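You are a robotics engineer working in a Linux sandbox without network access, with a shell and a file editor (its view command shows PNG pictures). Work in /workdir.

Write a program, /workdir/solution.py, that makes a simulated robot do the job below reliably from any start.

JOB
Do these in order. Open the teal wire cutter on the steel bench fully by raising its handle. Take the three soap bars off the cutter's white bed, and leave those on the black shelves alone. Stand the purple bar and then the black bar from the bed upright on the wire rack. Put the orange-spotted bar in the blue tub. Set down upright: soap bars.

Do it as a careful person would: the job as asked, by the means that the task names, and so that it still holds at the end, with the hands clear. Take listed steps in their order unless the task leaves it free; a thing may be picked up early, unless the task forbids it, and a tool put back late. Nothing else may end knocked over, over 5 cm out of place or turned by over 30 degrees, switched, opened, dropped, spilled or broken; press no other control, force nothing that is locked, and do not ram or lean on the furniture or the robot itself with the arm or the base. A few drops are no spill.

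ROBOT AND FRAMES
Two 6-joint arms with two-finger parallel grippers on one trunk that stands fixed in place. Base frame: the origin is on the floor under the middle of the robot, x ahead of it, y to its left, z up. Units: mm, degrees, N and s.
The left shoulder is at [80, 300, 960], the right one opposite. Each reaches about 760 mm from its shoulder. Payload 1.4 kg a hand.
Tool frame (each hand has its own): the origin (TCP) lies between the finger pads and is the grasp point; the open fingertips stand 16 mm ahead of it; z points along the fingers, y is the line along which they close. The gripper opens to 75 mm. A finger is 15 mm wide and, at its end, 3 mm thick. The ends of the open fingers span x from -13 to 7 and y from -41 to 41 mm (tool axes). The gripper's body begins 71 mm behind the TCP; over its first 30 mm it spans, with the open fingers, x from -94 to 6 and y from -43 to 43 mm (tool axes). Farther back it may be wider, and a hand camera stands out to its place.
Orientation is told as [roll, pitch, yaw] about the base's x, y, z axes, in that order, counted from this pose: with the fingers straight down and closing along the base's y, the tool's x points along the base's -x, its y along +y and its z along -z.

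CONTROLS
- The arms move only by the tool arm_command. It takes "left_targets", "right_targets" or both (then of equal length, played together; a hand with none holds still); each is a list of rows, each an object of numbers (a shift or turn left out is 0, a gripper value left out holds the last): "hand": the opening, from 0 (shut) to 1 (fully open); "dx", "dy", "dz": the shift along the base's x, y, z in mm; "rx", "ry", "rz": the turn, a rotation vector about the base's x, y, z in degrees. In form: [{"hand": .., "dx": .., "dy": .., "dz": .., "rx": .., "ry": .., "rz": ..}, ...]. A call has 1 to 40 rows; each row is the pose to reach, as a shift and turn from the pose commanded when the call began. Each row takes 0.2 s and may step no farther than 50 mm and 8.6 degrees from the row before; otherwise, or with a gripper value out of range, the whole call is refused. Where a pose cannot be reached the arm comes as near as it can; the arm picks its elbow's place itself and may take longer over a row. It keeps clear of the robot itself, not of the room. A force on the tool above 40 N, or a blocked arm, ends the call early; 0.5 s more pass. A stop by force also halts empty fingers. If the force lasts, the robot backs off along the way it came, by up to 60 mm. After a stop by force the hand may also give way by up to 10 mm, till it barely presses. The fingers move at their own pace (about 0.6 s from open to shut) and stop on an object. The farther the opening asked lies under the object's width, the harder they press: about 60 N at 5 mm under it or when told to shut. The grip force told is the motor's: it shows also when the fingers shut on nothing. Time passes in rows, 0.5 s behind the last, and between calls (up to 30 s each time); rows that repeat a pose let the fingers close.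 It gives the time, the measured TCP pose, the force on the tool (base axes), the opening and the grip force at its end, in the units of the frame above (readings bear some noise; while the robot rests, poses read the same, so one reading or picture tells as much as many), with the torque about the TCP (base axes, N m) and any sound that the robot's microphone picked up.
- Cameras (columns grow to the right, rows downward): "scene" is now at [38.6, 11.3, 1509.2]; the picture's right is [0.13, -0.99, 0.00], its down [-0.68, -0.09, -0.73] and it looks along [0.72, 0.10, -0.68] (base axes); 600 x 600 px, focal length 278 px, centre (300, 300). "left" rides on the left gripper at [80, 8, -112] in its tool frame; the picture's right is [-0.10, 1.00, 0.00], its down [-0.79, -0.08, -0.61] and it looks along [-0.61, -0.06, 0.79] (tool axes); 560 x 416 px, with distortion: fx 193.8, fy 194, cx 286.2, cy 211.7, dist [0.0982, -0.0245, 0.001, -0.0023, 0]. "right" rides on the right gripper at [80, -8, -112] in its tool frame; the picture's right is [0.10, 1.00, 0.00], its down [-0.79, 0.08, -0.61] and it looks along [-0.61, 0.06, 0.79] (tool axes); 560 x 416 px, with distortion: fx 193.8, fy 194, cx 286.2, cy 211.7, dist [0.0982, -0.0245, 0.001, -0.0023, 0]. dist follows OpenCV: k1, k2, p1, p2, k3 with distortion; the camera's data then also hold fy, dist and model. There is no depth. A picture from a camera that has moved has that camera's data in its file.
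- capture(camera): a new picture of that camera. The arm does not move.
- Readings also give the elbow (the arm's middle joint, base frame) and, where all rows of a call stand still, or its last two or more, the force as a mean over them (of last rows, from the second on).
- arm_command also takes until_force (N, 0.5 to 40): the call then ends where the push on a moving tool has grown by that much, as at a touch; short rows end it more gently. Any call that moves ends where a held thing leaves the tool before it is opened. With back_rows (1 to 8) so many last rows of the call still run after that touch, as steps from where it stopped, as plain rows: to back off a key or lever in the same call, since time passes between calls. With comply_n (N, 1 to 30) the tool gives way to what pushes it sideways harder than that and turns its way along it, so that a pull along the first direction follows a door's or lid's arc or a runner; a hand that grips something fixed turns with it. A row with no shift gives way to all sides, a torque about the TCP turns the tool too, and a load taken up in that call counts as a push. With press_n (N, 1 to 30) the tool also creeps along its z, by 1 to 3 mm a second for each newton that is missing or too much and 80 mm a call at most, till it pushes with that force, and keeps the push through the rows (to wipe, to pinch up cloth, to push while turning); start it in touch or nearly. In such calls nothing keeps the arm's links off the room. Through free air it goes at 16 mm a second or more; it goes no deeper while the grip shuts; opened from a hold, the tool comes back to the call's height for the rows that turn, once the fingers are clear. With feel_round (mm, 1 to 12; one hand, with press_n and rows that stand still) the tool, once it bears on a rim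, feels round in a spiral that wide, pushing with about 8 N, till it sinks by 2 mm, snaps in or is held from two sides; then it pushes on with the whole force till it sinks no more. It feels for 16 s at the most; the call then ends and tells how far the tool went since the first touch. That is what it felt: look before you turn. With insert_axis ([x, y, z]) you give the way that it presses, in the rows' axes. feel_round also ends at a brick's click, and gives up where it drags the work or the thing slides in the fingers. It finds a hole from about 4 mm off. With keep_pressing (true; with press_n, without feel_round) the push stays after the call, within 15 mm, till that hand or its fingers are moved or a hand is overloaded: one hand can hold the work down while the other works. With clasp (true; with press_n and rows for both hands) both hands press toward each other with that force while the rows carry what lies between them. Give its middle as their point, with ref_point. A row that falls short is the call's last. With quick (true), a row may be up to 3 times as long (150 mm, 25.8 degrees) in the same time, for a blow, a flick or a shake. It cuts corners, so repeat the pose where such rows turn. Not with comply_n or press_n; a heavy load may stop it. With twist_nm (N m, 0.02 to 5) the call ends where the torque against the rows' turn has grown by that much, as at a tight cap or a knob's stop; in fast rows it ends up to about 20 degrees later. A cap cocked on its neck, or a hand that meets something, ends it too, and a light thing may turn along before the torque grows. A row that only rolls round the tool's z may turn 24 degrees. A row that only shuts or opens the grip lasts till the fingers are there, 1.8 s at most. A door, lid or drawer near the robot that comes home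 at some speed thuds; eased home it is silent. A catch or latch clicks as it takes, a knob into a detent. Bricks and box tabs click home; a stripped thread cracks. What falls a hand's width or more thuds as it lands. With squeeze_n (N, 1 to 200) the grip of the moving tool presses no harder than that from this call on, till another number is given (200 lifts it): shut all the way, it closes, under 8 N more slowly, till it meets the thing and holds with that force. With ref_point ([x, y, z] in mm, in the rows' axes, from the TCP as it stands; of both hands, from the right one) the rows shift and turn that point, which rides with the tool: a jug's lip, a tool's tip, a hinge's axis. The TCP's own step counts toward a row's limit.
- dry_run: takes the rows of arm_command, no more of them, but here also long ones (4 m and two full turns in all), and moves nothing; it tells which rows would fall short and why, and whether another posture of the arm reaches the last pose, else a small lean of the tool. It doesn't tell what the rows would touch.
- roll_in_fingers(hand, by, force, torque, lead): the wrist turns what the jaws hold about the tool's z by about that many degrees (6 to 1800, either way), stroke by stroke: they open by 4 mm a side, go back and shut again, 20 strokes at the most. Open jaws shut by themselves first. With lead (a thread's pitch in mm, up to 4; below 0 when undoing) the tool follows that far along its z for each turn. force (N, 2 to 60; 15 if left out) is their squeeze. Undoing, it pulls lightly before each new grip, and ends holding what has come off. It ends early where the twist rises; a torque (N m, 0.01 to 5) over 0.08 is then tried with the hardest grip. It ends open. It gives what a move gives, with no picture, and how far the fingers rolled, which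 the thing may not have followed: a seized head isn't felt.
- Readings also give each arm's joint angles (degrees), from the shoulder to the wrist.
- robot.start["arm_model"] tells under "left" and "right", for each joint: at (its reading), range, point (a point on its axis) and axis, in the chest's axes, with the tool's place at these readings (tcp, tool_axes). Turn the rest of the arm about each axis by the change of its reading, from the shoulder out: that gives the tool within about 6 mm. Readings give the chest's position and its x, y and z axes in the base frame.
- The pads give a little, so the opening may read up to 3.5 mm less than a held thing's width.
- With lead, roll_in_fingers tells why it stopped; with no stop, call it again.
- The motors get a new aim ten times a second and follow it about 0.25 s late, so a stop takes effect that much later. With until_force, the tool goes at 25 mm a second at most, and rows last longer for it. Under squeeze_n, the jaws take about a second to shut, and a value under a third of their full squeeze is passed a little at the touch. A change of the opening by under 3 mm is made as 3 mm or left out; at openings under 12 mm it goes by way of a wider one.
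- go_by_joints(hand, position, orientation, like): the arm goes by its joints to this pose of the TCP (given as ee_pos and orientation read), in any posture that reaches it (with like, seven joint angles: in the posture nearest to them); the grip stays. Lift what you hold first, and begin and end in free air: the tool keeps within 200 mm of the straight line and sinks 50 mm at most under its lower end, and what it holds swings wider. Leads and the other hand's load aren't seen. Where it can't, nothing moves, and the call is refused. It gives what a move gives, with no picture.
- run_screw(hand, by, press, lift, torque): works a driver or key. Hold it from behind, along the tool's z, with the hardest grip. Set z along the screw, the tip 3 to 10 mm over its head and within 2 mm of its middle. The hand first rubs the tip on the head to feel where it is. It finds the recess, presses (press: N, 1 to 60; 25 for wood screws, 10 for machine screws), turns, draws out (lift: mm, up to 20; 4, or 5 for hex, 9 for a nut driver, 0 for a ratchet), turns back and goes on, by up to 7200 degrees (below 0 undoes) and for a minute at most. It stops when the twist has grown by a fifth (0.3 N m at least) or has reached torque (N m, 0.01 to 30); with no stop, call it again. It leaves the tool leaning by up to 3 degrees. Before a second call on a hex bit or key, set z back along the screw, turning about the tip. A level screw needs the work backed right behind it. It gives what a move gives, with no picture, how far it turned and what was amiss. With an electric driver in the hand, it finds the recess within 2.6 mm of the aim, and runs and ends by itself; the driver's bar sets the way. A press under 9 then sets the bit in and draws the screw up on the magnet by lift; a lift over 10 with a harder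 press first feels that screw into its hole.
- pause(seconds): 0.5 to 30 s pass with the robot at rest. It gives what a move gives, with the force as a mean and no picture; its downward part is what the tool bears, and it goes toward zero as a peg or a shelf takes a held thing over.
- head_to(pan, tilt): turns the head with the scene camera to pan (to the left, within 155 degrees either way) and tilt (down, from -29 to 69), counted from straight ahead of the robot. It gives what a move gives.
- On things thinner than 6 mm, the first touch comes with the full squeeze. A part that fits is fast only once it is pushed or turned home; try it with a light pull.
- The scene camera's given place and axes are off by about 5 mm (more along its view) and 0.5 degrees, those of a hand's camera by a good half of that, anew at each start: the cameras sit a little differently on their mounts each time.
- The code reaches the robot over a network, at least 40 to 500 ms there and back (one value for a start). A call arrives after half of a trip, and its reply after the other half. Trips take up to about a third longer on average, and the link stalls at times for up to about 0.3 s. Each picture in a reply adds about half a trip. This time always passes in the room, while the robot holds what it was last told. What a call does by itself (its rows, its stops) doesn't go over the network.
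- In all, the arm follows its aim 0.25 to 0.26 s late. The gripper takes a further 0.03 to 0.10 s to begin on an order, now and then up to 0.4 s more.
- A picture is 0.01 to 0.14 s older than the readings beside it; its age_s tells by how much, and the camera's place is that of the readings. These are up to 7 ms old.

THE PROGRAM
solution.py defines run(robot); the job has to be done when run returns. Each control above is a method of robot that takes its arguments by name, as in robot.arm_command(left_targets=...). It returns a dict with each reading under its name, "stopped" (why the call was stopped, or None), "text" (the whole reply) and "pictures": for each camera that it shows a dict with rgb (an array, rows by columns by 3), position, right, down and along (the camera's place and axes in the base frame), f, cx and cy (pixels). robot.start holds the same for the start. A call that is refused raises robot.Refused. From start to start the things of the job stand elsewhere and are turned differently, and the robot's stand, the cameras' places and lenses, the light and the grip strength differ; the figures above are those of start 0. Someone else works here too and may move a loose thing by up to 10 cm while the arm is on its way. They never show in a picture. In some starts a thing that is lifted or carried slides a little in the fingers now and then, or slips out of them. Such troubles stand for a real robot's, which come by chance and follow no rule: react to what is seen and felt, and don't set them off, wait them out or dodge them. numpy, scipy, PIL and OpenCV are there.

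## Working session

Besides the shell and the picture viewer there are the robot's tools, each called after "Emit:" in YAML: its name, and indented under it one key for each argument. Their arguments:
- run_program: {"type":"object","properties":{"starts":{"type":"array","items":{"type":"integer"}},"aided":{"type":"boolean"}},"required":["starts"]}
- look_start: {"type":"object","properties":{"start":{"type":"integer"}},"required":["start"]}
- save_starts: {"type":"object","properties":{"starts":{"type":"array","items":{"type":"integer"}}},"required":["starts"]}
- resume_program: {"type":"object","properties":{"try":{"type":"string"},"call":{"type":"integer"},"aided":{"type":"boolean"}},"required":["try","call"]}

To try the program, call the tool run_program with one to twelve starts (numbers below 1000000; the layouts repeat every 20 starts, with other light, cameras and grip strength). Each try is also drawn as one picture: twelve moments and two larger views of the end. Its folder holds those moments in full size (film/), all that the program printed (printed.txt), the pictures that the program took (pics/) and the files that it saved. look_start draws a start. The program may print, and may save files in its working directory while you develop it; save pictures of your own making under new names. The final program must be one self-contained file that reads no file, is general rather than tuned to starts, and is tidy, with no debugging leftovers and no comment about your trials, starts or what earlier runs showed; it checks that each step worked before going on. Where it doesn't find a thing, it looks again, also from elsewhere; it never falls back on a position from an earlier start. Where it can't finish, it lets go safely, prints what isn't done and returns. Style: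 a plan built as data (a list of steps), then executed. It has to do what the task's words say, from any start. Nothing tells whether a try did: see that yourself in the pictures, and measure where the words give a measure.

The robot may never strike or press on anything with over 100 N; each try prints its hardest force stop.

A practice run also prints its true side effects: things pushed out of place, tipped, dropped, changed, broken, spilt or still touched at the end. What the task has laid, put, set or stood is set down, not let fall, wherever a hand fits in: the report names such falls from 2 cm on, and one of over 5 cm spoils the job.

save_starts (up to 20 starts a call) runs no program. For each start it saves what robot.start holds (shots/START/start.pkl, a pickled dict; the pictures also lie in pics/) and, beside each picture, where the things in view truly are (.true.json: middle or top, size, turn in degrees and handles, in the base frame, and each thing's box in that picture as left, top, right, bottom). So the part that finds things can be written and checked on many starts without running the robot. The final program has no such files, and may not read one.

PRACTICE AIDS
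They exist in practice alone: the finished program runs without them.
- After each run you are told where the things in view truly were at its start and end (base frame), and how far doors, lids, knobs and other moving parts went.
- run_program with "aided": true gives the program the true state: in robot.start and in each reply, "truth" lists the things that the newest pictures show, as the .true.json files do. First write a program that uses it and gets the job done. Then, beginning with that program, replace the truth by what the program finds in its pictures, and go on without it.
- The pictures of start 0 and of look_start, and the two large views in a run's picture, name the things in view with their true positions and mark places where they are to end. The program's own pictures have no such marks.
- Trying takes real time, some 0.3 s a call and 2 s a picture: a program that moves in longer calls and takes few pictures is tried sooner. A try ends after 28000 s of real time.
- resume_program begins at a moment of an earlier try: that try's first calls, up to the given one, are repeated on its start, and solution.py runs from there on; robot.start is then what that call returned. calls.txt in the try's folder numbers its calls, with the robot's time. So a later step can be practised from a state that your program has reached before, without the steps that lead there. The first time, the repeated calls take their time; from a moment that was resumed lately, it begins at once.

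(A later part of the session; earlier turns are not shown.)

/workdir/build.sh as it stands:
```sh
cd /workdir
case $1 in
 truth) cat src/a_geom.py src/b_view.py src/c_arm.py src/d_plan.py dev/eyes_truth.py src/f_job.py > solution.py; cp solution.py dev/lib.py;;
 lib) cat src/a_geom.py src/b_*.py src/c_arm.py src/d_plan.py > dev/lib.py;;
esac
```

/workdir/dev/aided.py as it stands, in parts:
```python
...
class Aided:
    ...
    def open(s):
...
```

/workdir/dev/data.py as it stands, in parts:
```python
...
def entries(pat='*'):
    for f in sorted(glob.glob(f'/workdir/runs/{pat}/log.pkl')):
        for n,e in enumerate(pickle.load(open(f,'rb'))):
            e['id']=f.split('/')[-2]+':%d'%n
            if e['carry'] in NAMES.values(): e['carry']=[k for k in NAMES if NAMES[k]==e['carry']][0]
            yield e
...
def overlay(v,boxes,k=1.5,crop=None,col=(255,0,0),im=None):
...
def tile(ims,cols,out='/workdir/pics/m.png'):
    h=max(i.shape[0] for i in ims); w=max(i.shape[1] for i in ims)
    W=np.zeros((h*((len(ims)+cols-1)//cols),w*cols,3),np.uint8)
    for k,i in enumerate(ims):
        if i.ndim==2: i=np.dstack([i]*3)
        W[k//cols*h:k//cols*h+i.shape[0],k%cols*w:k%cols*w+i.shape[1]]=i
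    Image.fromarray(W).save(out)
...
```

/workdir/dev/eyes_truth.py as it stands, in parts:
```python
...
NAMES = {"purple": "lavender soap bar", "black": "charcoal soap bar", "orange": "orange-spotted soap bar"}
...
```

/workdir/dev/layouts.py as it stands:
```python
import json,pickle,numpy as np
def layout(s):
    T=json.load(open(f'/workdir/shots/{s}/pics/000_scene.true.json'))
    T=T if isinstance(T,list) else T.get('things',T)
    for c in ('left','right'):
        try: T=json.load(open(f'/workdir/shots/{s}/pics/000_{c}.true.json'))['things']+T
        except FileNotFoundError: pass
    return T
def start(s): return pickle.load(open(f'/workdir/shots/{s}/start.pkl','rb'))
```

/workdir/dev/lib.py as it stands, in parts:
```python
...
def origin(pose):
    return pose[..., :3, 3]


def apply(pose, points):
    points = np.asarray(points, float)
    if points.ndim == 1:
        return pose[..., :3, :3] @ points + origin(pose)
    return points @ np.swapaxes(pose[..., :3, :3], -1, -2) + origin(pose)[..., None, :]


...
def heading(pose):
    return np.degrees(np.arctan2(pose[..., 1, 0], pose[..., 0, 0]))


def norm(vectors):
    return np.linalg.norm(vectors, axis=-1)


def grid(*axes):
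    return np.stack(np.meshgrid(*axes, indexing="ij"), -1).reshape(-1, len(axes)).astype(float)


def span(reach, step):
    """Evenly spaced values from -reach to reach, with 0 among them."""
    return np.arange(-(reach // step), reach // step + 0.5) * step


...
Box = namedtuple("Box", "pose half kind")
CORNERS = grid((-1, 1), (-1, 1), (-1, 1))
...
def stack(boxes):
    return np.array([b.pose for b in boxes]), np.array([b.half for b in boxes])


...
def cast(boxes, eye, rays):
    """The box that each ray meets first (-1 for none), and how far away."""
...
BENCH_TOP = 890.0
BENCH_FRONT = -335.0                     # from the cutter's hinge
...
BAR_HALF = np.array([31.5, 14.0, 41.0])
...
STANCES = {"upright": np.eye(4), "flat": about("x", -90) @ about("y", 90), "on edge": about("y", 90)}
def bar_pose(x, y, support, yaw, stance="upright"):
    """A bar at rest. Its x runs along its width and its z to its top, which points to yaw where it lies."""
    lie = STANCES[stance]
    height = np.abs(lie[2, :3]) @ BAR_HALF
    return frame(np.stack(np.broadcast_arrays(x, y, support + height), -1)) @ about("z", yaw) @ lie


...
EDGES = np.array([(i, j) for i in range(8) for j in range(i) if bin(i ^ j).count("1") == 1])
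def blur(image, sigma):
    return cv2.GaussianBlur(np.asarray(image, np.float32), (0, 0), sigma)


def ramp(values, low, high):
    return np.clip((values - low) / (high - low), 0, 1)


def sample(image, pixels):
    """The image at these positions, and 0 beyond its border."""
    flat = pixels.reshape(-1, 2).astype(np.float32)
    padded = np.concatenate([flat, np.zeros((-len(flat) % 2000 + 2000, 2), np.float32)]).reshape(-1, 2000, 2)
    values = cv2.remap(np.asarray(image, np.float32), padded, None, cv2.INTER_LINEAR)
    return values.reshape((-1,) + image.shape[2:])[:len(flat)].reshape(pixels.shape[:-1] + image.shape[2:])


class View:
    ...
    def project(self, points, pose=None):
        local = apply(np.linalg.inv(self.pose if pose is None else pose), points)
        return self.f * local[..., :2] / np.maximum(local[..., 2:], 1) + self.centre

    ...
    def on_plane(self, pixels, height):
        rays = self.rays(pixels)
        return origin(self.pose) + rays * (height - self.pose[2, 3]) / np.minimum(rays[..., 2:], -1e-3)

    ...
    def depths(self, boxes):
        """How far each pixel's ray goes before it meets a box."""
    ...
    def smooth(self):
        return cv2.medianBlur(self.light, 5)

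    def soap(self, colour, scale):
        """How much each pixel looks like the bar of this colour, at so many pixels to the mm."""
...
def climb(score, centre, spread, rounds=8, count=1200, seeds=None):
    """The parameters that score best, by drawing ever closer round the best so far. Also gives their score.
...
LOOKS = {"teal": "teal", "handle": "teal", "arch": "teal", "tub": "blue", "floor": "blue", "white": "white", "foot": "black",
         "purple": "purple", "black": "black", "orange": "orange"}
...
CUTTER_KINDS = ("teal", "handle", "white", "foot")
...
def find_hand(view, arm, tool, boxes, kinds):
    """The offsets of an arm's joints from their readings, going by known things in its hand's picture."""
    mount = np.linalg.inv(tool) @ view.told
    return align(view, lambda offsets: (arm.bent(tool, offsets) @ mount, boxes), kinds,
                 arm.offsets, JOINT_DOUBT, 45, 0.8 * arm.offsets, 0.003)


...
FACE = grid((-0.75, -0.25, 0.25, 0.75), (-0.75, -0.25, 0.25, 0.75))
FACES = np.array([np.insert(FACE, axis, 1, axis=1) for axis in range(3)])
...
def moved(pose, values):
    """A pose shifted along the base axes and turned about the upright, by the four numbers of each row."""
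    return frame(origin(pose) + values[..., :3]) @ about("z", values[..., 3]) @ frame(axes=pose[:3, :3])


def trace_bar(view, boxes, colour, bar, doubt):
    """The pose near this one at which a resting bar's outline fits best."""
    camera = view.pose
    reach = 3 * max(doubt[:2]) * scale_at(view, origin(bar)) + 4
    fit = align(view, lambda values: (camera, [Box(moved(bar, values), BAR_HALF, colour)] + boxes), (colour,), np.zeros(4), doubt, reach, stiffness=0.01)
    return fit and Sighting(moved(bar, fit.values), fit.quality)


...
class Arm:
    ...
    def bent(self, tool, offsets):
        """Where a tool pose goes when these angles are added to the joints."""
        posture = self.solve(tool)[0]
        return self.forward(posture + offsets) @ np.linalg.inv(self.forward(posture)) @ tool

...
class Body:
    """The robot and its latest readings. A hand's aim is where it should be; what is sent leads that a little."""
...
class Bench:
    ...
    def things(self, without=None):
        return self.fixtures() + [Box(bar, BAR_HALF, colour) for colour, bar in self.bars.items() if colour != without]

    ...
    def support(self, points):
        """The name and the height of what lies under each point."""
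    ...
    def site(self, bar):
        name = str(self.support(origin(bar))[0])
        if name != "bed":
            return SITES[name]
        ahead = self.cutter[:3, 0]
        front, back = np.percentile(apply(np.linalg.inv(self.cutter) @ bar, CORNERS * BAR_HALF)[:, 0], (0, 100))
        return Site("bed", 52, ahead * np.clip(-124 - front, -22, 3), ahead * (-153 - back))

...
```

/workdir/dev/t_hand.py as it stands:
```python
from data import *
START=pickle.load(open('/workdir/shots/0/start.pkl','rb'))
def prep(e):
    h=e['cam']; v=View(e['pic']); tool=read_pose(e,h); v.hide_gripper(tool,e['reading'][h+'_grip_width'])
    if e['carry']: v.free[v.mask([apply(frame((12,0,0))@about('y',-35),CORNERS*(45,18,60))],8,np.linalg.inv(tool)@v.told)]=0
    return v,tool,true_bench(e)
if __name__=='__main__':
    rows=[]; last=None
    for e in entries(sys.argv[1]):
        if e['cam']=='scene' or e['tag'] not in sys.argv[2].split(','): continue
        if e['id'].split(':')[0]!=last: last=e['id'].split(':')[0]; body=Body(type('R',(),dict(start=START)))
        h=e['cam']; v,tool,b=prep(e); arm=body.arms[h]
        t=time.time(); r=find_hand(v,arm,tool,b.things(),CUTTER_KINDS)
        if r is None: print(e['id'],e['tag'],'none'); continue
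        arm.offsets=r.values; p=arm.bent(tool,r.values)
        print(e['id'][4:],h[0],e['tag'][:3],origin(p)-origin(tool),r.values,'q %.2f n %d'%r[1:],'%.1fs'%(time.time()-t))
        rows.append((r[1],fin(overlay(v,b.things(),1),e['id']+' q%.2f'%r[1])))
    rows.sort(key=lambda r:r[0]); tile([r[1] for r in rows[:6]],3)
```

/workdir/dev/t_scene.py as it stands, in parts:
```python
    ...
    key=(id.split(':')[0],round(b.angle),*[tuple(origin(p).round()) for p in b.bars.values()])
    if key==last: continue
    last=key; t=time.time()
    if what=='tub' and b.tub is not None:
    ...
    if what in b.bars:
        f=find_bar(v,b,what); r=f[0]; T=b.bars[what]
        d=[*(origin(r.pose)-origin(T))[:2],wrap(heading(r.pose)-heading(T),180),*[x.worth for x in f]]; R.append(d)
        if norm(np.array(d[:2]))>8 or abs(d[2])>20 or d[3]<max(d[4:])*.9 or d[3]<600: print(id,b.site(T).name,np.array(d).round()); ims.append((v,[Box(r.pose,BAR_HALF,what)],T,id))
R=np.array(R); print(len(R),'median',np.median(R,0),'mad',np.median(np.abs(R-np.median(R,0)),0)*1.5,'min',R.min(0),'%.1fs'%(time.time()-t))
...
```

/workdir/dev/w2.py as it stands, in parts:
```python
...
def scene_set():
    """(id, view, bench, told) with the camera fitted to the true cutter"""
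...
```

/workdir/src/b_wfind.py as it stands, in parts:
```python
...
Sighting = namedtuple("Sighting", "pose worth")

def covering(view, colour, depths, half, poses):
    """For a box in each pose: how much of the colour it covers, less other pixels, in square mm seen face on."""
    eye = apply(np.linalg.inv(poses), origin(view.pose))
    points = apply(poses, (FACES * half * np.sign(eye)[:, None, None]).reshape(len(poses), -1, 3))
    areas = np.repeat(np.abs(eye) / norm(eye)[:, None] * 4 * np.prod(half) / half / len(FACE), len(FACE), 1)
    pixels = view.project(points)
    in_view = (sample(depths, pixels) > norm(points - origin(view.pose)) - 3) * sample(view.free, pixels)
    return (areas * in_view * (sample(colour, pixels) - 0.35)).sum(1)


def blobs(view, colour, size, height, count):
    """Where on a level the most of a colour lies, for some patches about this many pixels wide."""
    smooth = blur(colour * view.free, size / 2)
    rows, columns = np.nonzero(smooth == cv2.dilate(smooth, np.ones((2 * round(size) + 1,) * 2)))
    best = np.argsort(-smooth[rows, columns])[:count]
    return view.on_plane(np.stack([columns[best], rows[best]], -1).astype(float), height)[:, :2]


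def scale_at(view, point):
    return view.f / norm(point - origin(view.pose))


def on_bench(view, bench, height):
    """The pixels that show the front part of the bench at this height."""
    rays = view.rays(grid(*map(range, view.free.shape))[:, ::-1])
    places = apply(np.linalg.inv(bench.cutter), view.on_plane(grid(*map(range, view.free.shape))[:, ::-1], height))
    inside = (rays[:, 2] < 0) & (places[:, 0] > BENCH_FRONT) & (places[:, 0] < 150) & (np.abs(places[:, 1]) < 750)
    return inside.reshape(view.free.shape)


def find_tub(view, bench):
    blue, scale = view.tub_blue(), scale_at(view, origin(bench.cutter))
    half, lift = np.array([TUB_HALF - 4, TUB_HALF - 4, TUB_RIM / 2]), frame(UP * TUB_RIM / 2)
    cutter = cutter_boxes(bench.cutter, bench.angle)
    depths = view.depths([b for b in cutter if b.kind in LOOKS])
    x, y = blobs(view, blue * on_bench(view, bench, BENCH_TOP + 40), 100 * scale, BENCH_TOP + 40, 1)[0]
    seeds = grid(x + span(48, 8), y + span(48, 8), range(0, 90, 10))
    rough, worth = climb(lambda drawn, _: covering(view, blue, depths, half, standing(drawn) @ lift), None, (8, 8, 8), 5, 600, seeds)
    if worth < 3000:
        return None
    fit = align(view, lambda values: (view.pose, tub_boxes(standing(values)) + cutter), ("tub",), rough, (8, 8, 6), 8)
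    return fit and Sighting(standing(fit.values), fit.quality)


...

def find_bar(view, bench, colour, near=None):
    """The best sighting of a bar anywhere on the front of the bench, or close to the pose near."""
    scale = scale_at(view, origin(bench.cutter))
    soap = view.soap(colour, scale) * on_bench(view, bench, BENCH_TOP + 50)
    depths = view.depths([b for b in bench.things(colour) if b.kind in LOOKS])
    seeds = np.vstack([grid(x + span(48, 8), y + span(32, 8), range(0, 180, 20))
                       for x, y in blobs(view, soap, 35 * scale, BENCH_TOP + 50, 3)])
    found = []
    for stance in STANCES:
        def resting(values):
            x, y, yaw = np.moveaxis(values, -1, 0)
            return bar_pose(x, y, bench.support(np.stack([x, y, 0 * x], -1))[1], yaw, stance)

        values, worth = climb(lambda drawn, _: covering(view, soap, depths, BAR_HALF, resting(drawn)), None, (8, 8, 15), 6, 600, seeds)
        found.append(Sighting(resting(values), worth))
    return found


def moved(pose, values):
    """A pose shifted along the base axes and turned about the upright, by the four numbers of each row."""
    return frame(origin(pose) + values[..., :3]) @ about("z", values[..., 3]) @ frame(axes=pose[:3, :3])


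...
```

View /workdir/pics/m.png

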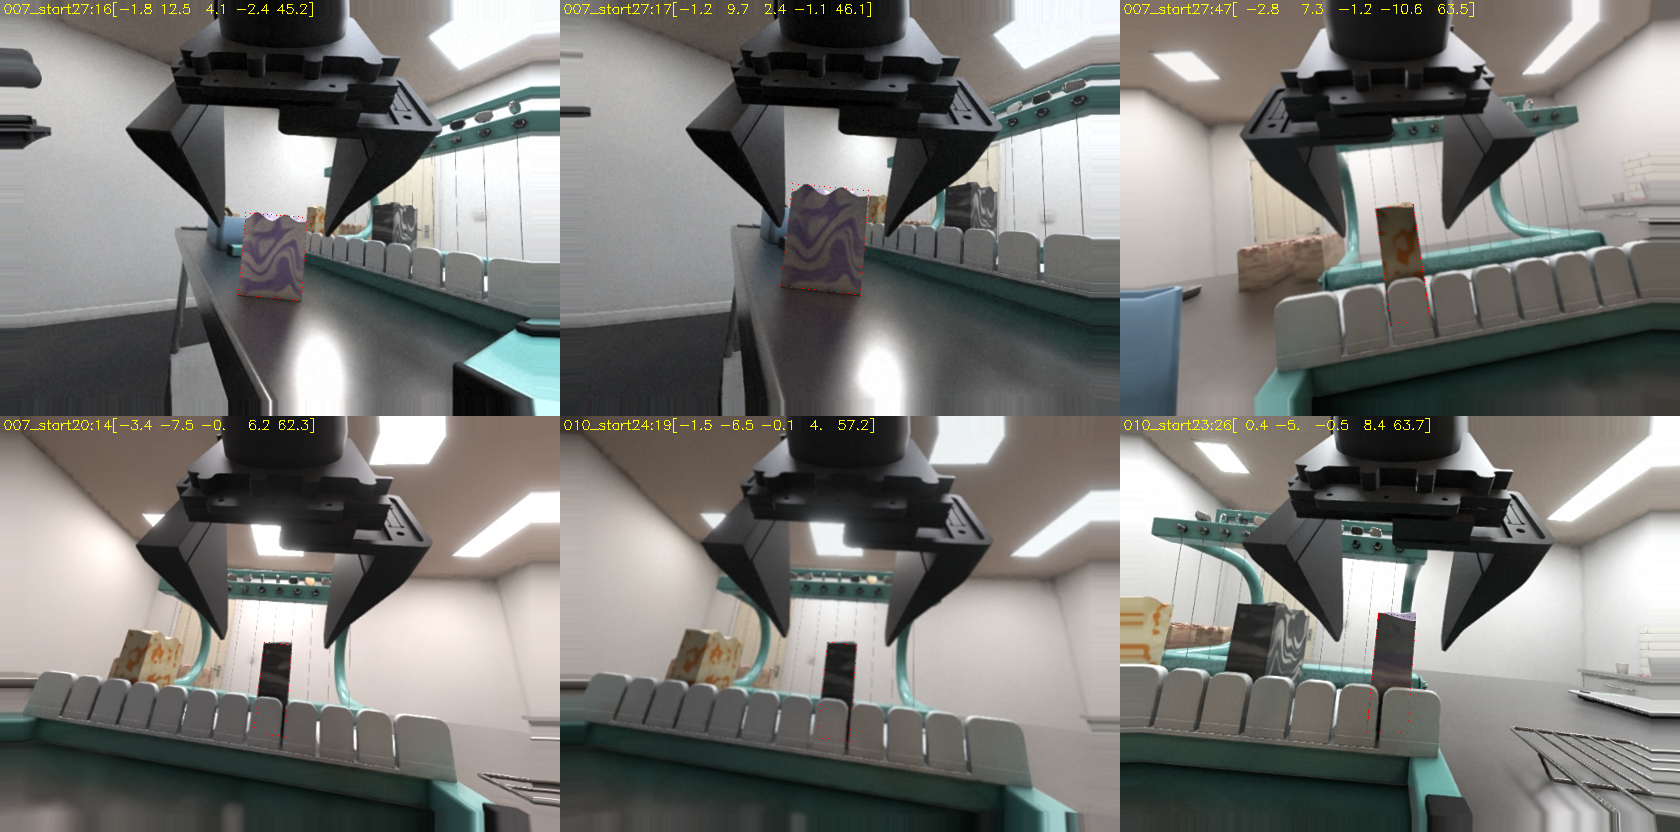

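```bash
cd /workdir/dev; cat > w3.py <<'E'
from t_hand import *
rng=np.random.default_rng(0); R={};last=None
def inside(view,boxes,bar):
    eye=apply(np.linalg.inv(bar),origin(view.pose)); P=apply(bar,(FACES*BAR_HALF*np.sign(eye)).reshape(-1,3)); D=P-origin(view.pose)
    w=np.repeat(np.abs(eye)/BAR_HALF,len(FACE))*(cast([b for b in boxes if b.kind in LOOKS],origin(view.pose),D/norm(D)[:,None])[1]>norm(D))*sample(view.free,view.project(P))
    F=sample(blur(np.dstack([view.red,view.blue,view.light-np.median(view.light[view.free>0])]),1.5),view.project(P))
    return 100*(w@F)/(w.sum()+1e-9)
for e in entries('0*'):
    if e['cam']=='scene' or e['tag'] not in('pre','after'): continue
    h=e['cam']; v,tool,b=prep(e)
    if e['id'].split(':')[0]!=last: last=e['id'].split(':')[0]; body=Body(type('R',(),dict(start=START)))
    arm=body.arms[h]; c=min(b.bars,key=lambda c:norm(origin(b.bars[c])-apply(tool,(0,0,60)))); T=b.bars[c]
    if norm(origin(T)-apply(tool,(0,0,60)))>70 or b.site(T).name=='tub': continue
    r=find_hand(v,arm,tool,b.things(),CUTTER_KINDS)
    if r and r.length>500: arm.offsets=r.values
    v.pose=arm.bent(tool,arm.offsets)@np.linalg.inv(tool)@v.told
    s=trace_bar(v,b.things(c),c,T,(8,10,2.5,6)); R.setdefault(c,[]).append([*inside(v,b.things(c),s.pose),100*s.worth])
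    if s.worth<.42: print(e['id'],e['tag'],c,b.site(T).name,s.worth,origin(s.pose)-origin(T))
    g=moved(T,np.array([0,rng.choice([-1,1])*rng.uniform(45,70),0,0])); s=trace_bar(v,b.things(c),c,g,(8,10,2.5,6))
    if s and norm(origin(s.pose)-origin(T))>15 and s.worth>.3: R.setdefault('no '+c,[]).append([*inside(v,b.things(c),s.pose),100*s.worth])
for c,x in sorted(R.items()):
    x=np.array(x); print(c,len(x)); print(np.percentile(x,(0,10,50,90,100),axis=0).T.round() if 'no' not in c else x.round().tolist())
E
OMP_NUM_THREADS=1 python3 w3.py
```

```text
005_start0:33 after purple rack 0.29588255474589176 [0.8 5.2 3.8]
black 28
[[  -2.   -1.    1.    3.    4.]
 [  -3.   -2.    0.    1.    2.]
 [-134. -106.  -86.  -74.  -62.]
 [  53.   58.   65.   68.   71.]]
no black 11
[[-1.0, 1.0, 23.0, 38.0], [1.0, 1.0, 18.0, 35.0], [-2.0, 1.0, 39.0, 37.0], [1.0, -1.0, 62.0, 47.0], [1.0, 0.0, -5.0, 41.0], [-16.0, -0.0, -17.0, 31.0], [-0.0, -0.0, -15.0, 36.0], [-1.0, -0.0, -4.0, 31.0], [4.0, 7.0, -10.0, 37.0], [0.0, -1.0, 45.0, 35.0], [1.0, 0.0, 53.0, 35.0]]
no orange 3
[[-6.0, 1.0, 47.0, 31.0], [3.0, -5.0, 30.0, 39.0], [-10.0, 1.0, 17.0, 33.0]]
no purple 8
[[-6.0, -0.0, -24.0, 33.0], [1.0, 0.0, 1.0, 34.0], [-8.0, 1.0, 5.0, 32.0], [10.0, 8.0, -37.0, 34.0], [-7.0, 0.0, -2.0, 43.0], [-7.0, 1.0, -10.0, 32.0], [-8.0, 0.0, 17.0, 44.0], [1.0, 1.0, -5.0, 36.0]]
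orange 12
[[ 10.  10.  12.  15.  16.]
 [-26. -24. -21. -19. -17.]
 [-64. -62. -44. -34. -27.]
 [ 61.  62.  66.  68.  76.]]
purple 36
[[  2.   4.   5.  10.  11.]
 [ -0.   1.   3.   7.  10.]
 [-64. -59. -41. -29.   4.]
 [ 30.  46.  59.  63.  66.]]
```

```bash
cd /workdir/dev; cat > w4.py <<'E'
from w2 import *
S=scene_set(); D={id:(v,b) for id,v,b in S}; ims=[]
for id in ('006_start7:31','007_start27:44','010_start24:30','006_start1:22','010_start23:18','007_start20:3'):
    v,b=D[id]; f=D[id.split(':')[0]+':0'][0]; c=v.project(origin(b.bars['black'])[None])[0].astype(int)
    d=v.light-f.light; d-=np.median(d); hp=d-cv2.medianBlur(d,7)
    hue=np.hypot(v.red-f.red,v.blue-f.blue)
    maps=[np.clip(v.rgb,0,255),255*np.clip(.5+d,0,1),255*ramp(blur(np.abs(d-blur(d,1.5)),1.0),.01,.05),255*np.clip(.5+3*(v.blue-v.red),0,1),255*v.soap('black',.35)]
    row=[]
    for m in maps:
        m=m if m.ndim==3 else np.dstack([m]*3); row.append(cv2.resize(m[c[1]-35:c[1]+35,c[0]-40:c[0]+40].astype(np.uint8),None,fx=3,fy=3,interpolation=cv2.INTER_CUBIC))
    row[0]=np.ascontiguousarray(overlay(v,[Box(b.bars['black'],BAR_HALF,'black')],3)[3*c[1]-105:3*c[1]+105,3*c[0]-120:3*c[0]+120]); ims+=row
tile(ims,5)
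E
OMP_NUM_THREADS=1 python3 w4.py
```

```text
Traceback (most recent call last):
  File "/workdir/dev/w4.py", line 5, in <module>
    d=v.light-f.light; d-=np.median(d); hp=d-cv2.medianBlur(d,7)
                                             ~~~~~~~~~~~~~~^^^^^
cv2.error: OpenCV(4.12.0) /io/opencv/modules/imgproc/src/median_blur.simd.hpp:897: error: (-215:Assertion failed) src.depth() == CV_8U && (cn == 1 || cn == 3 || cn == 4) in function 'medianBlur'
```

View /workdir/pics/m.png

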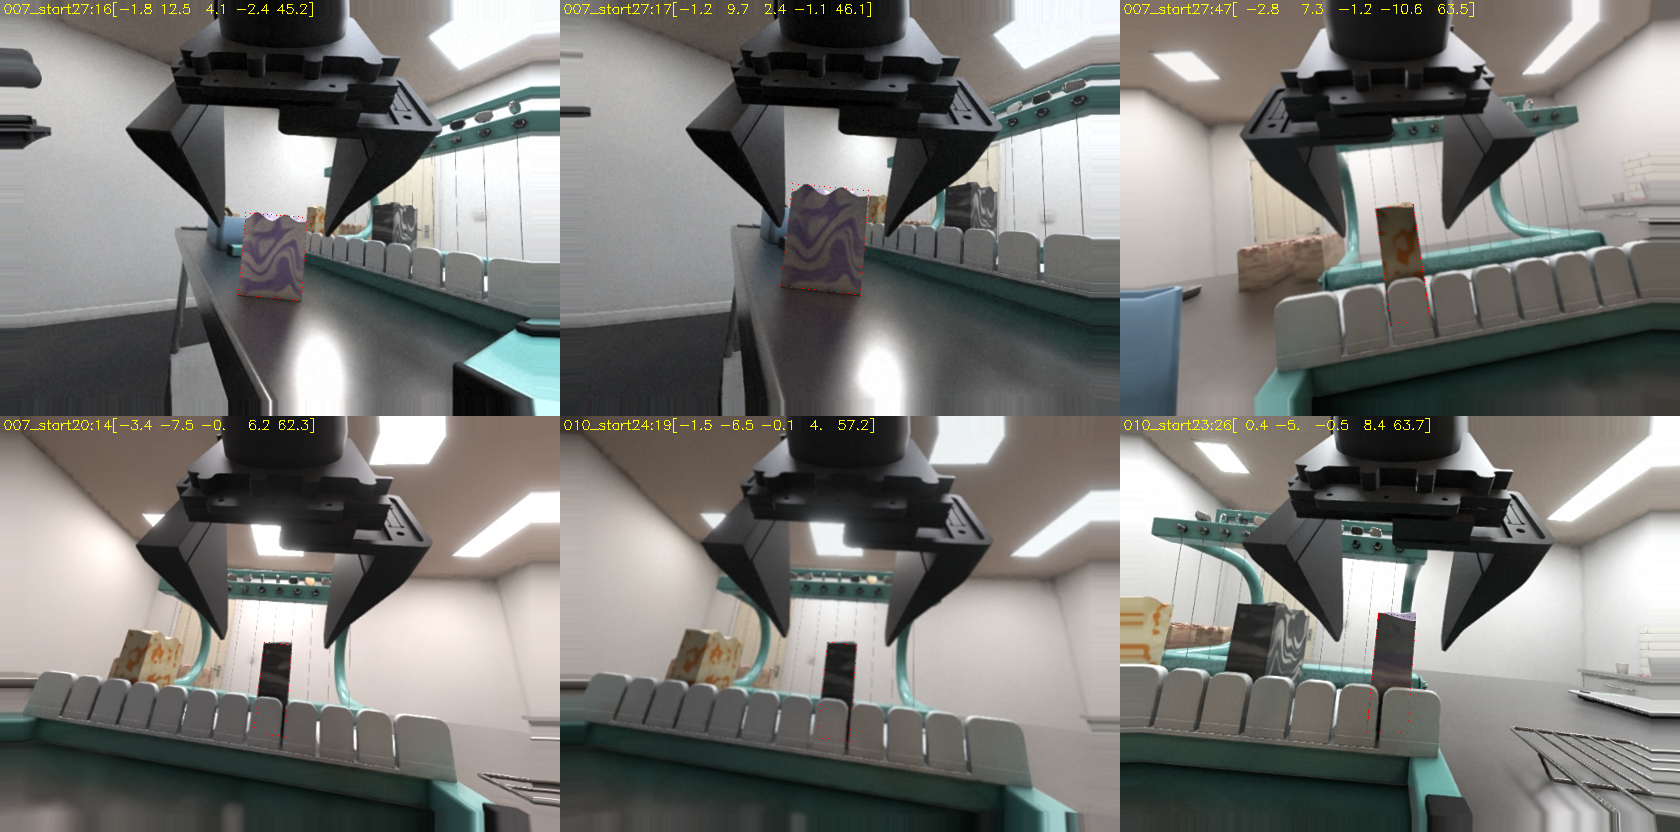

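```bash
cd /workdir/dev; sed -i 's/; hp=d-cv2.medianBlur(d,7)//' w4.py; OMP_NUM_THREADS=1 python3 w4.py && echo ok
```

```text
ok
```

View /workdir/pics/m.png

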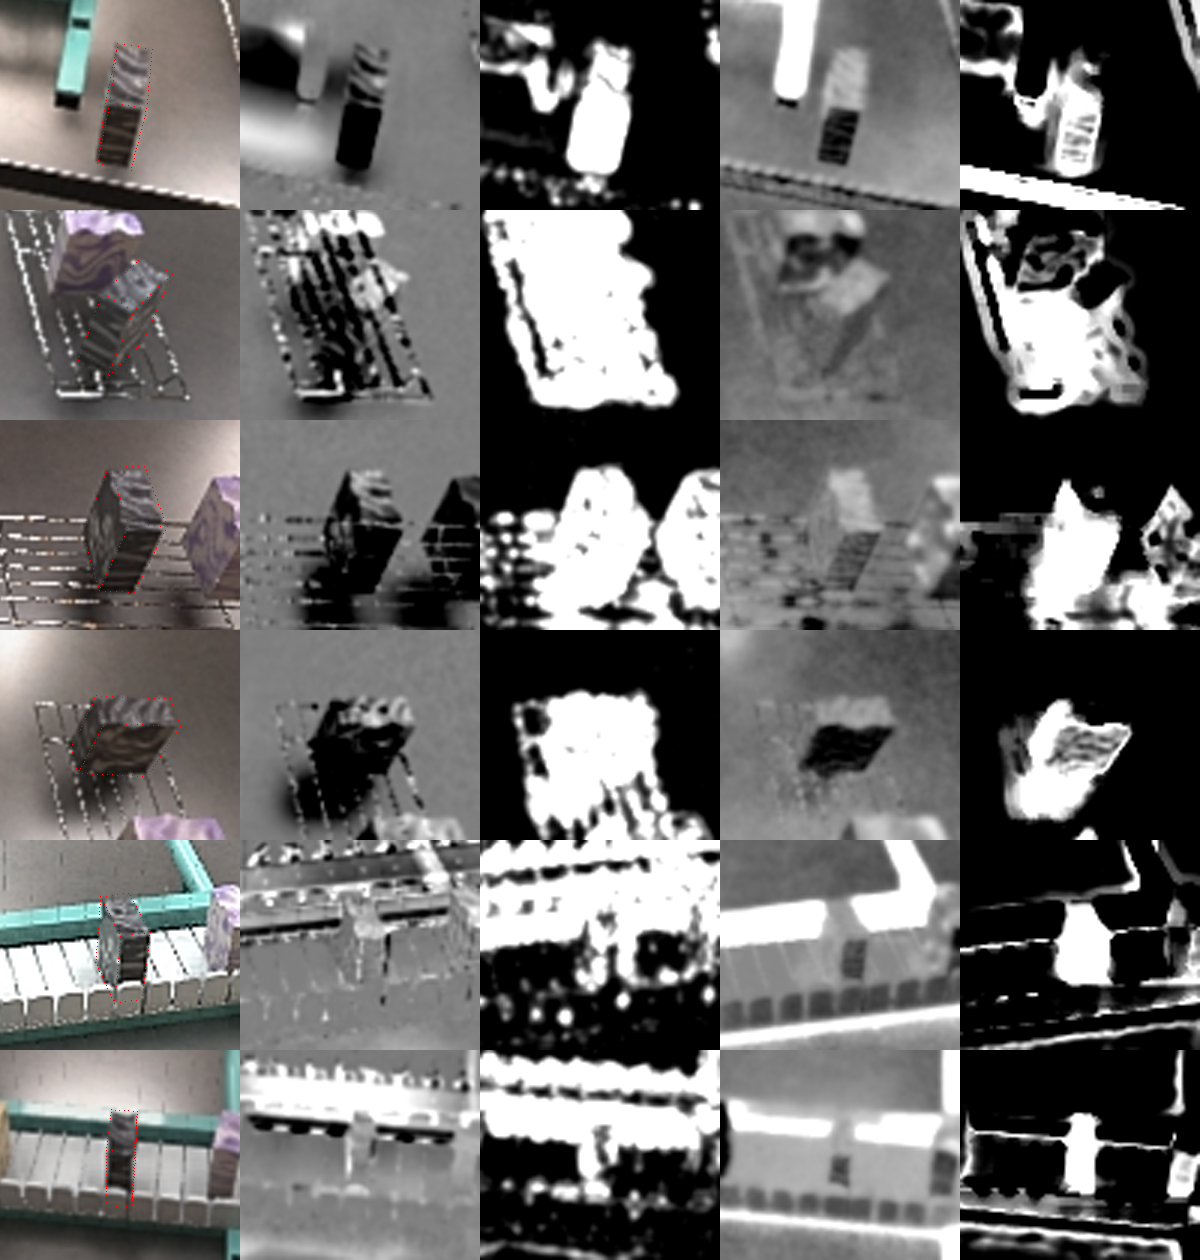

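```bash
cd /workdir && python3 - <<'E'
p='src/b_wfind.py'; s=open(p).read()
i=s.index('def find_bar('); j=s.index('def moved(')
s=s[:i]+'''class BarMatcher:
    """Rates poses of one bar in a picture, from 0 to 1: by the steps at its edges and the colour of its faces."""

    MIDDLES = CORNERS[EDGES].mean(1)
    POINTS = np.linspace(*np.swapaxes(CORNERS[EDGES] * BAR_HALF, 0, 1), 9, axis=1)[:, 1::2]

    def __init__(self, view, colour, others, near):
        self.view, self.scale = view, scale_at(view, near)
        self.soap = view.soap(colour, self.scale)
        self.depths = np.where(view.free > 0, view.depths([b for b in others if b.kind in LOOKS]), 0)
        self.tones = np.dstack([view.smooth() / 0.25, view.red / 0.06, view.blue / 0.06])
        self.blurred = {}

    def shown(self, points):
        pixels = self.view.project(points)
        return pixels, sample(self.depths, pixels.round()) > norm(points - origin(self.view.pose)) - 3

    def __call__(self, poses, fineness):
        reach = max(7 * self.scale, 1.1) ** (1 - fineness) * 1.1 ** fineness
        if reach not in self.blurred:
            self.blurred[reach] = blur(self.tones, 0.5 * reach)
        eye = apply(np.linalg.inv(poses), origin(self.view.pose))
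        facing = (self.MIDDLES * eye[:, None] - BAR_HALF) / norm(eye)[:, None, None]
        less, more = np.moveaxis(np.sort(facing - 9 * (self.MIDDLES == 0), -1)[..., 1:], -1, 0)
        pixels, shown = self.shown(apply(poses, self.POINTS.reshape(-1, 3)).reshape(-1, *self.POINTS.shape))
        along = pixels[:, :, -1] - pixels[:, :, 0]
        across = (reach * along[..., ::-1] * (1, -1) / (norm(along)[..., None] + 1e-6))[:, :, None]
        steps = (sample(self.blurred[reach], pixels + across) - sample(self.blurred[reach], pixels - across)) * shown[..., None]
        steps = norm(steps.sum(2)) / np.maximum(shown.sum(2), 1)
        lengths = norm(along) * shown.mean(2) * np.where(less > 0, 0.7 * ramp(less, 0.03, 0.2), more > 0)
        edges = (lengths * steps / (steps + 0.5)).sum(1) / (lengths.sum(1) + 40 * self.scale)
        pixels, shown = self.shown(face_points(poses, BAR_HALF, eye))
        areas = face_areas(BAR_HALF, eye) * shown
        return edges * np.sqrt((areas * sample(self.soap, pixels)).sum(1) / (areas.sum(1) + 100))


def find_bar(view, bench, colour, centre, reach):
    """The best sighting of a bar that rests within reach of a point."""
    matcher = BarMatcher(view, colour, bench.things(colour), centre)
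    within = norm(level(view, BENCH_TOP + 50)[..., :2] - centre[:2]) < reach + 40
    seeds = np.vstack([grid(x + span(48, 8), y + span(32, 8), range(0, 180, 20))
                       for x, y in blobs(view, matcher.soap * within * on_bench(view, bench, BENCH_TOP + 50), 35 * matcher.scale, BENCH_TOP + 50, 3)])
    found = []
    for stance in STANCES:
        def resting(values):
            x, y, yaw = np.moveaxis(values, -1, 0)
            return bar_pose(x, y, bench.support(np.stack([x, y, 0 * x], -1))[1], yaw, stance)

        values, worth = climb(lambda drawn, fineness: matcher(resting(drawn), fineness), None, (8, 8, 15), 7, 900, seeds)
        found.append(Sighting(resting(values), worth))
    return found


'''+s[j:]
s=s.replace('''def covering(view''','''def face_points(poses, half, eye):
    """Points on the three faces of a box that are turned to an eye, given in the box's own axes."""
    return apply(poses, (FACES * half * np.sign(eye)[:, None, None]).reshape(len(poses), -1, 3))


def face_areas(half, eye):
    """The area that each of those points stands for, as seen from the eye."""
    return np.repeat(np.maximum(np.abs(eye) - half, 0) / norm(eye)[:, None] * 4 * np.prod(half) / half / len(FACE), len(FACE), 1)


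def covering(view''')
s=s.replace('''    points = apply(poses, (FACES * half * np.sign(eye)[:, None, None]).reshape(len(poses), -1, 3))
    areas = np.repeat(np.abs(eye) / norm(eye)[:, None] * 4 * np.prod(half) / half / len(FACE), len(FACE), 1)
''','''    points, areas = face_points(poses, half, eye), face_areas(half, eye)
''')
i=s.index('def on_bench('); j=s.index('def find_tub(')
s=s[:i]+'''def level(view, height):
    """For each pixel, the point at this height that it shows."""
    return view.on_plane(np.dstack(np.indices(view.free.shape)[::-1]), height)


def on_bench(view, bench, height):
    """The pixels that show the front part of the bench at this height."""
    x, y, _ = np.moveaxis(apply(np.linalg.inv(bench.cutter), level(view, height)), -1, 0)
    return (x > BENCH_FRONT) & (x < 150) & (np.abs(y) < 750)


'''+s[j:]
open(p,'w').write(s)
p='dev/t_scene.py'; s=open(p).read()
s=s.replace("f=find_bar(v,b,what); r=f[0]; T=b.bars[what]","T=b.bars[what]; f=find_bar(v,b,what,origin(T),250); r=f[0]")
s=s.replace("*[x.worth for x in f]]","*[100*x.worth for x in f]]").replace("or d[3]<max(d[4:])*.9 or d[3]<600","or d[3]<max(d[4:])*.97 or d[3]<30")
s=s.replace("    if key==last: continue\n","    if key==last or (what in NAMES and (b.angle<70 or 'shot' in id)): continue\n")
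open(p,'w').write(s)
E
sh build.sh lib; cd dev; export OMP_NUM_THREADS=1; (python3 t_scene.py purple; python3 t_scene.py orange) 2>&1 | tail -40 > /tmp/a.txt & python3 t_scene.py black | tail -25; wait; cat /tmp/a.txt
```

```text
005_start0:48 rack [-54.  25. -44.  49.  39.  52.]
006_start1:22 rack [-48.   3.  31.  46.  45.  48.]
006_start7:31 bench [-41.   5.  -3.  50.  53.  52.]
006_start7:40 rack [ 99. -19.  18.  51.  51.  51.]
007_start27:15 bed [-8.  0.  8. 58. 45. 56.]
007_start27:44 rack [-8. 34. 55. 40. 43. 42.]
007_start27:55 rack [-17.  37.  54.  39.  43.  42.]
010_start24:7 bed [-8.  1. -0. 63. 40. 59.]
010_start24:18 bed [-8.  1. -0. 63. 41. 60.]
40 median [-5.3  0.9  1.1 58.1 43.7 55.8] mad [2.5 1.6 3.2 5.2 3.6 4.4] min [-53.8 -18.7 -43.9  39.4  37.4  41.2] 0.4s
005_start0:7 bed [-11.   3.   1.  54.  36.  52.]
007_start20:3 bed [-9.  2.  1. 56. 48. 54.]
010_start22:7 bed [ 1. -2. -3. 52. 58. 49.]
010_start23:18 bed [-1. -1. -5. 50. 53. 49.]
010_start23:24 bed [-1. -1. -3. 47. 53. 47.]
38 median [ 0.8  0.9  0.2 58.4 47.4 53.9] mad [2.3 1.4 3.7 3.8 5.2 2.7] min [-10.8  -1.6 -10.3  47.2  30.4  42.3] 0.4s
007_start20:13 bed [ 0. -1.  4. 60. 43. 62.]
007_start20:23 bed [ 0. -1.  3. 60. 43. 62.]
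007_start20:34 tub [ 3.  0. -8. 54. 50. 60.]
007_start27:55 tub [ 5.  0. 28. 63. 66. 62.]
010_start22:7 bed [-0.  0.  4. 60. 48. 63.]
010_start22:18 bed [ 0.  0.  4. 60. 48. 63.]
010_start22:29 bed [-0.  0.  4. 60. 48. 63.]
010_start23:12 bed [290. 177.  83.  59.  41.  60.]
010_start23:24 bed [289. 177.  88.  59.  40.  60.]
010_start23:35 bed [291. 176.  85.  59.  41.  60.]
40 median [ 0.   0.3  2.2 59.9 44.7 61.7] mad [1.1 1.3 2.4 2.8 5.  2.9] min [-2.6 -3.4 -7.9 53.1 39.9 51.8] 0.4s
```

```bash
cd /workdir && python3 - <<'E'
p='src/b_wfind.py'; s=open(p).read()
s=s.replace("return edges * np.sqrt((areas * sample(self.soap, pixels)).sum(1) / (areas.sum(1) + 100))","return edges * np.sqrt(ramp((areas * sample(self.soap, pixels)).sum(1) / (areas.sum(1) + 100), 0.05, P['sat']))")
s=s.replace("np.swapaxes(CORNERS[EDGES] * BAR_HALF, 0, 1)","np.swapaxes(np.minimum(CORNERS[EDGES] * BAR_HALF, (99, 99, P['top'])), 0, 1)")
s=s.replace("class BarMatcher:","import os,json\nP=dict(sat=.6,top=37,L=.25,T=.06,k=.5,cr=.7,med=1); P.update(json.loads(os.environ.get('P','{}')))\nclass BarMatcher:")
s=s.replace("view.smooth() / 0.25, view.red / 0.06, view.blue / 0.06","(view.smooth() if P['med'] else view.light) / P['L'], view.red / P['T'], view.blue / P['T']").replace("(steps + 0.5)","(steps + P['k'])").replace("0.7 * ramp(less","P['cr'] * ramp(less")
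open(p,'w').write(s)
E
sh build.sh lib; cd dev; cat > t_bars.py <<'E'
from w2 import *
S=scene_set(); last=None; R={}; wrap=lambda a,p:(a+p/2)%p-p/2; seen=set()
for id,v,b in S:
    if b.angle<70 or 'shot' in id: continue
    for c,T in b.bars.items():
        key=(id.split(':')[0],c,*(origin(T)/3).round())
        if key in seen: continue
        seen.add(key); f=find_bar(v,b,c,origin(T),200); r=f[0]; m=BarMatcher(v,c,b.things(c),origin(T))
        w=climb(lambda d,fi:m(moved(T,d),fi),np.zeros(4),(2,2,.01,2),4,150)[1]
        d=[*(origin(r.pose)-origin(T))[:2],wrap(heading(r.pose)-heading(T),180),100*w,100*r.worth,*[100*x.worth/r.worth for x in f[1:]]]
        R.setdefault(c+(' bed' if b.site(T).name=='bed' else ' off'),[]).append(d)
        if len(sys.argv)>1 and norm(np.array(d[:2]))>10: print(id,c,np.array(d))
print(os.environ.get('P'))
for k,x in sorted(R.items()):
    x=np.array(x); ok=norm(x[:,:2])<14; print(k.ljust(11),'%d/%d'%(ok.sum(),len(x)),'mean',x[ok,:3].mean(0),'sd',x[ok,:3].std(0),'true min %d'%x[:,3].min(),'ratio min %.2f'%(x[:,3]/x[:,4]).min(),'lying max',x[:,5:].max(0).round())
E
export OMP_NUM_THREADS=1; t(){ P="$1" python3 t_bars.py 2>&1 | tail -7; }; (t '{}'; t '{"T":0.03}') > /tmp/a.txt & (t '{"med":0}'; t '{"T":0.03,"k":1.2,"sat":0.8}'); wait; cat /tmp/a.txt
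```

```text
{"med":0}
black bed   9/9 mean [-1.2  0.8  1.3] sd [1.1 1.1 2.9] true min 59 ratio min 0.99 lying max [96. 99.]
black off   10/11 mean [0.1 1.3 0.3] sd [1.  1.  1.3] true min 52 ratio min 0.97 lying max [107. 101.]
orange bed  8/9 mean [1.4 0.4 0. ] sd [0.9 0.9 1.7] true min 66 ratio min 0.99 lying max [ 96. 100.]
orange off  5/6 mean [ 1.8  0.4 -1.7] sd [1.3 2.  1.4] true min 67 ratio min 0.98 lying max [100. 103.]
purple bed  11/11 mean [1.4 0.4 0.7] sd [2.  1.5 2.1] true min 63 ratio min 0.99 lying max [ 94. 101.]
purple off  12/12 mean [3.  0.1 0.1] sd [2.4 1.2 3.2] true min 55 ratio min 0.99 lying max [94. 98.]
{"T":0.03,"k":1.2,"sat":0.8}
black bed   9/9 mean [-2.2  0.6  2.1] sd [2.  1.3 3.7] true min 49 ratio min 0.98 lying max [ 84. 100.]
black off   9/11 mean [-0.8  1.5 -0.1] sd [1.3 1.5 2.7] true min 33 ratio min 0.99 lying max [104. 101.]
orange bed  9/9 mean [ 1.1 -0.1  1.3] sd [0.9 1.7 4. ] true min 55 ratio min 0.99 lying max [ 96. 102.]
orange off  6/6 mean [3.9 0.8 1.4] sd [ 3.4  2.2 11.3] true min 55 ratio min 0.95 lying max [103. 108.]
purple bed  11/11 mean [ 1.2 -0.  -0.2] sd [2.5 1.9 2.6] true min 47 ratio min 1.00 lying max [109. 104.]
purple off  12/12 mean [ 3.  -0.  -0.1] sd [2.5 1.3 4.2] true min 50 ratio min 0.99 lying max [91. 98.]
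{}
black bed   9/9 mean [-2.5  0.6  2.2] sd [2.2 1.4 3.6] true min 58 ratio min 0.98 lying max [ 97. 100.]
black off   9/11 mean [-0.2  1.2 -0. ] sd [0.9 1.1 2. ] true min 46 ratio min 0.98 lying max [111. 102.]
orange bed  8/9 mean [ 1.2  0.5 -0.2] sd [0.7 1.2 2. ] true min 65 ratio min 0.99 lying max [ 96. 100.]
orange off  5/6 mean [ 2.4  0.6 -1.6] sd [0.7 1.7 1.3] true min 67 ratio min 0.98 lying max [100. 103.]
purple bed  11/11 mean [1.9 0.3 0.4] sd [1.7 1.4 1.7] true min 61 ratio min 1.00 lying max [ 96. 101.]
purple off  12/12 mean [3.  0.1 0. ] sd [2.3 1.1 4.3] true min 54 ratio min 0.99 lying max [93. 98.]
{"T":0.03}
black bed   9/9 mean [-2.   0.5  1.2] sd [1.9 1.4 3. ] true min 63 ratio min 0.99 lying max [ 98. 100.]
black off   9/11 mean [0.1 1.6 0.3] sd [1.2 1.6 1.9] true min 54 ratio min 0.96 lying max [103.  99.]
orange bed  8/9 mean [ 1.3 -0.1 -0.8] sd [0.9 1.1 3. ] true min 71 ratio min 0.98 lying max [ 96. 100.]
orange off  5/6 mean [ 1.3 -0.  -1.7] sd [1.7 2.2 1.9] true min 72 ratio min 0.95 lying max [100. 104.]
purple bed  11/11 mean [2.6 0.1 0.8] sd [1.6 1.4 2.3] true min 68 ratio min 1.00 lying max [ 95. 101.]
purple off  12/12 mean [ 3.1 -0.  -0.1] sd [2.3 1.3 4.2] true min 65 ratio min 1.00 lying max [95. 99.]
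```

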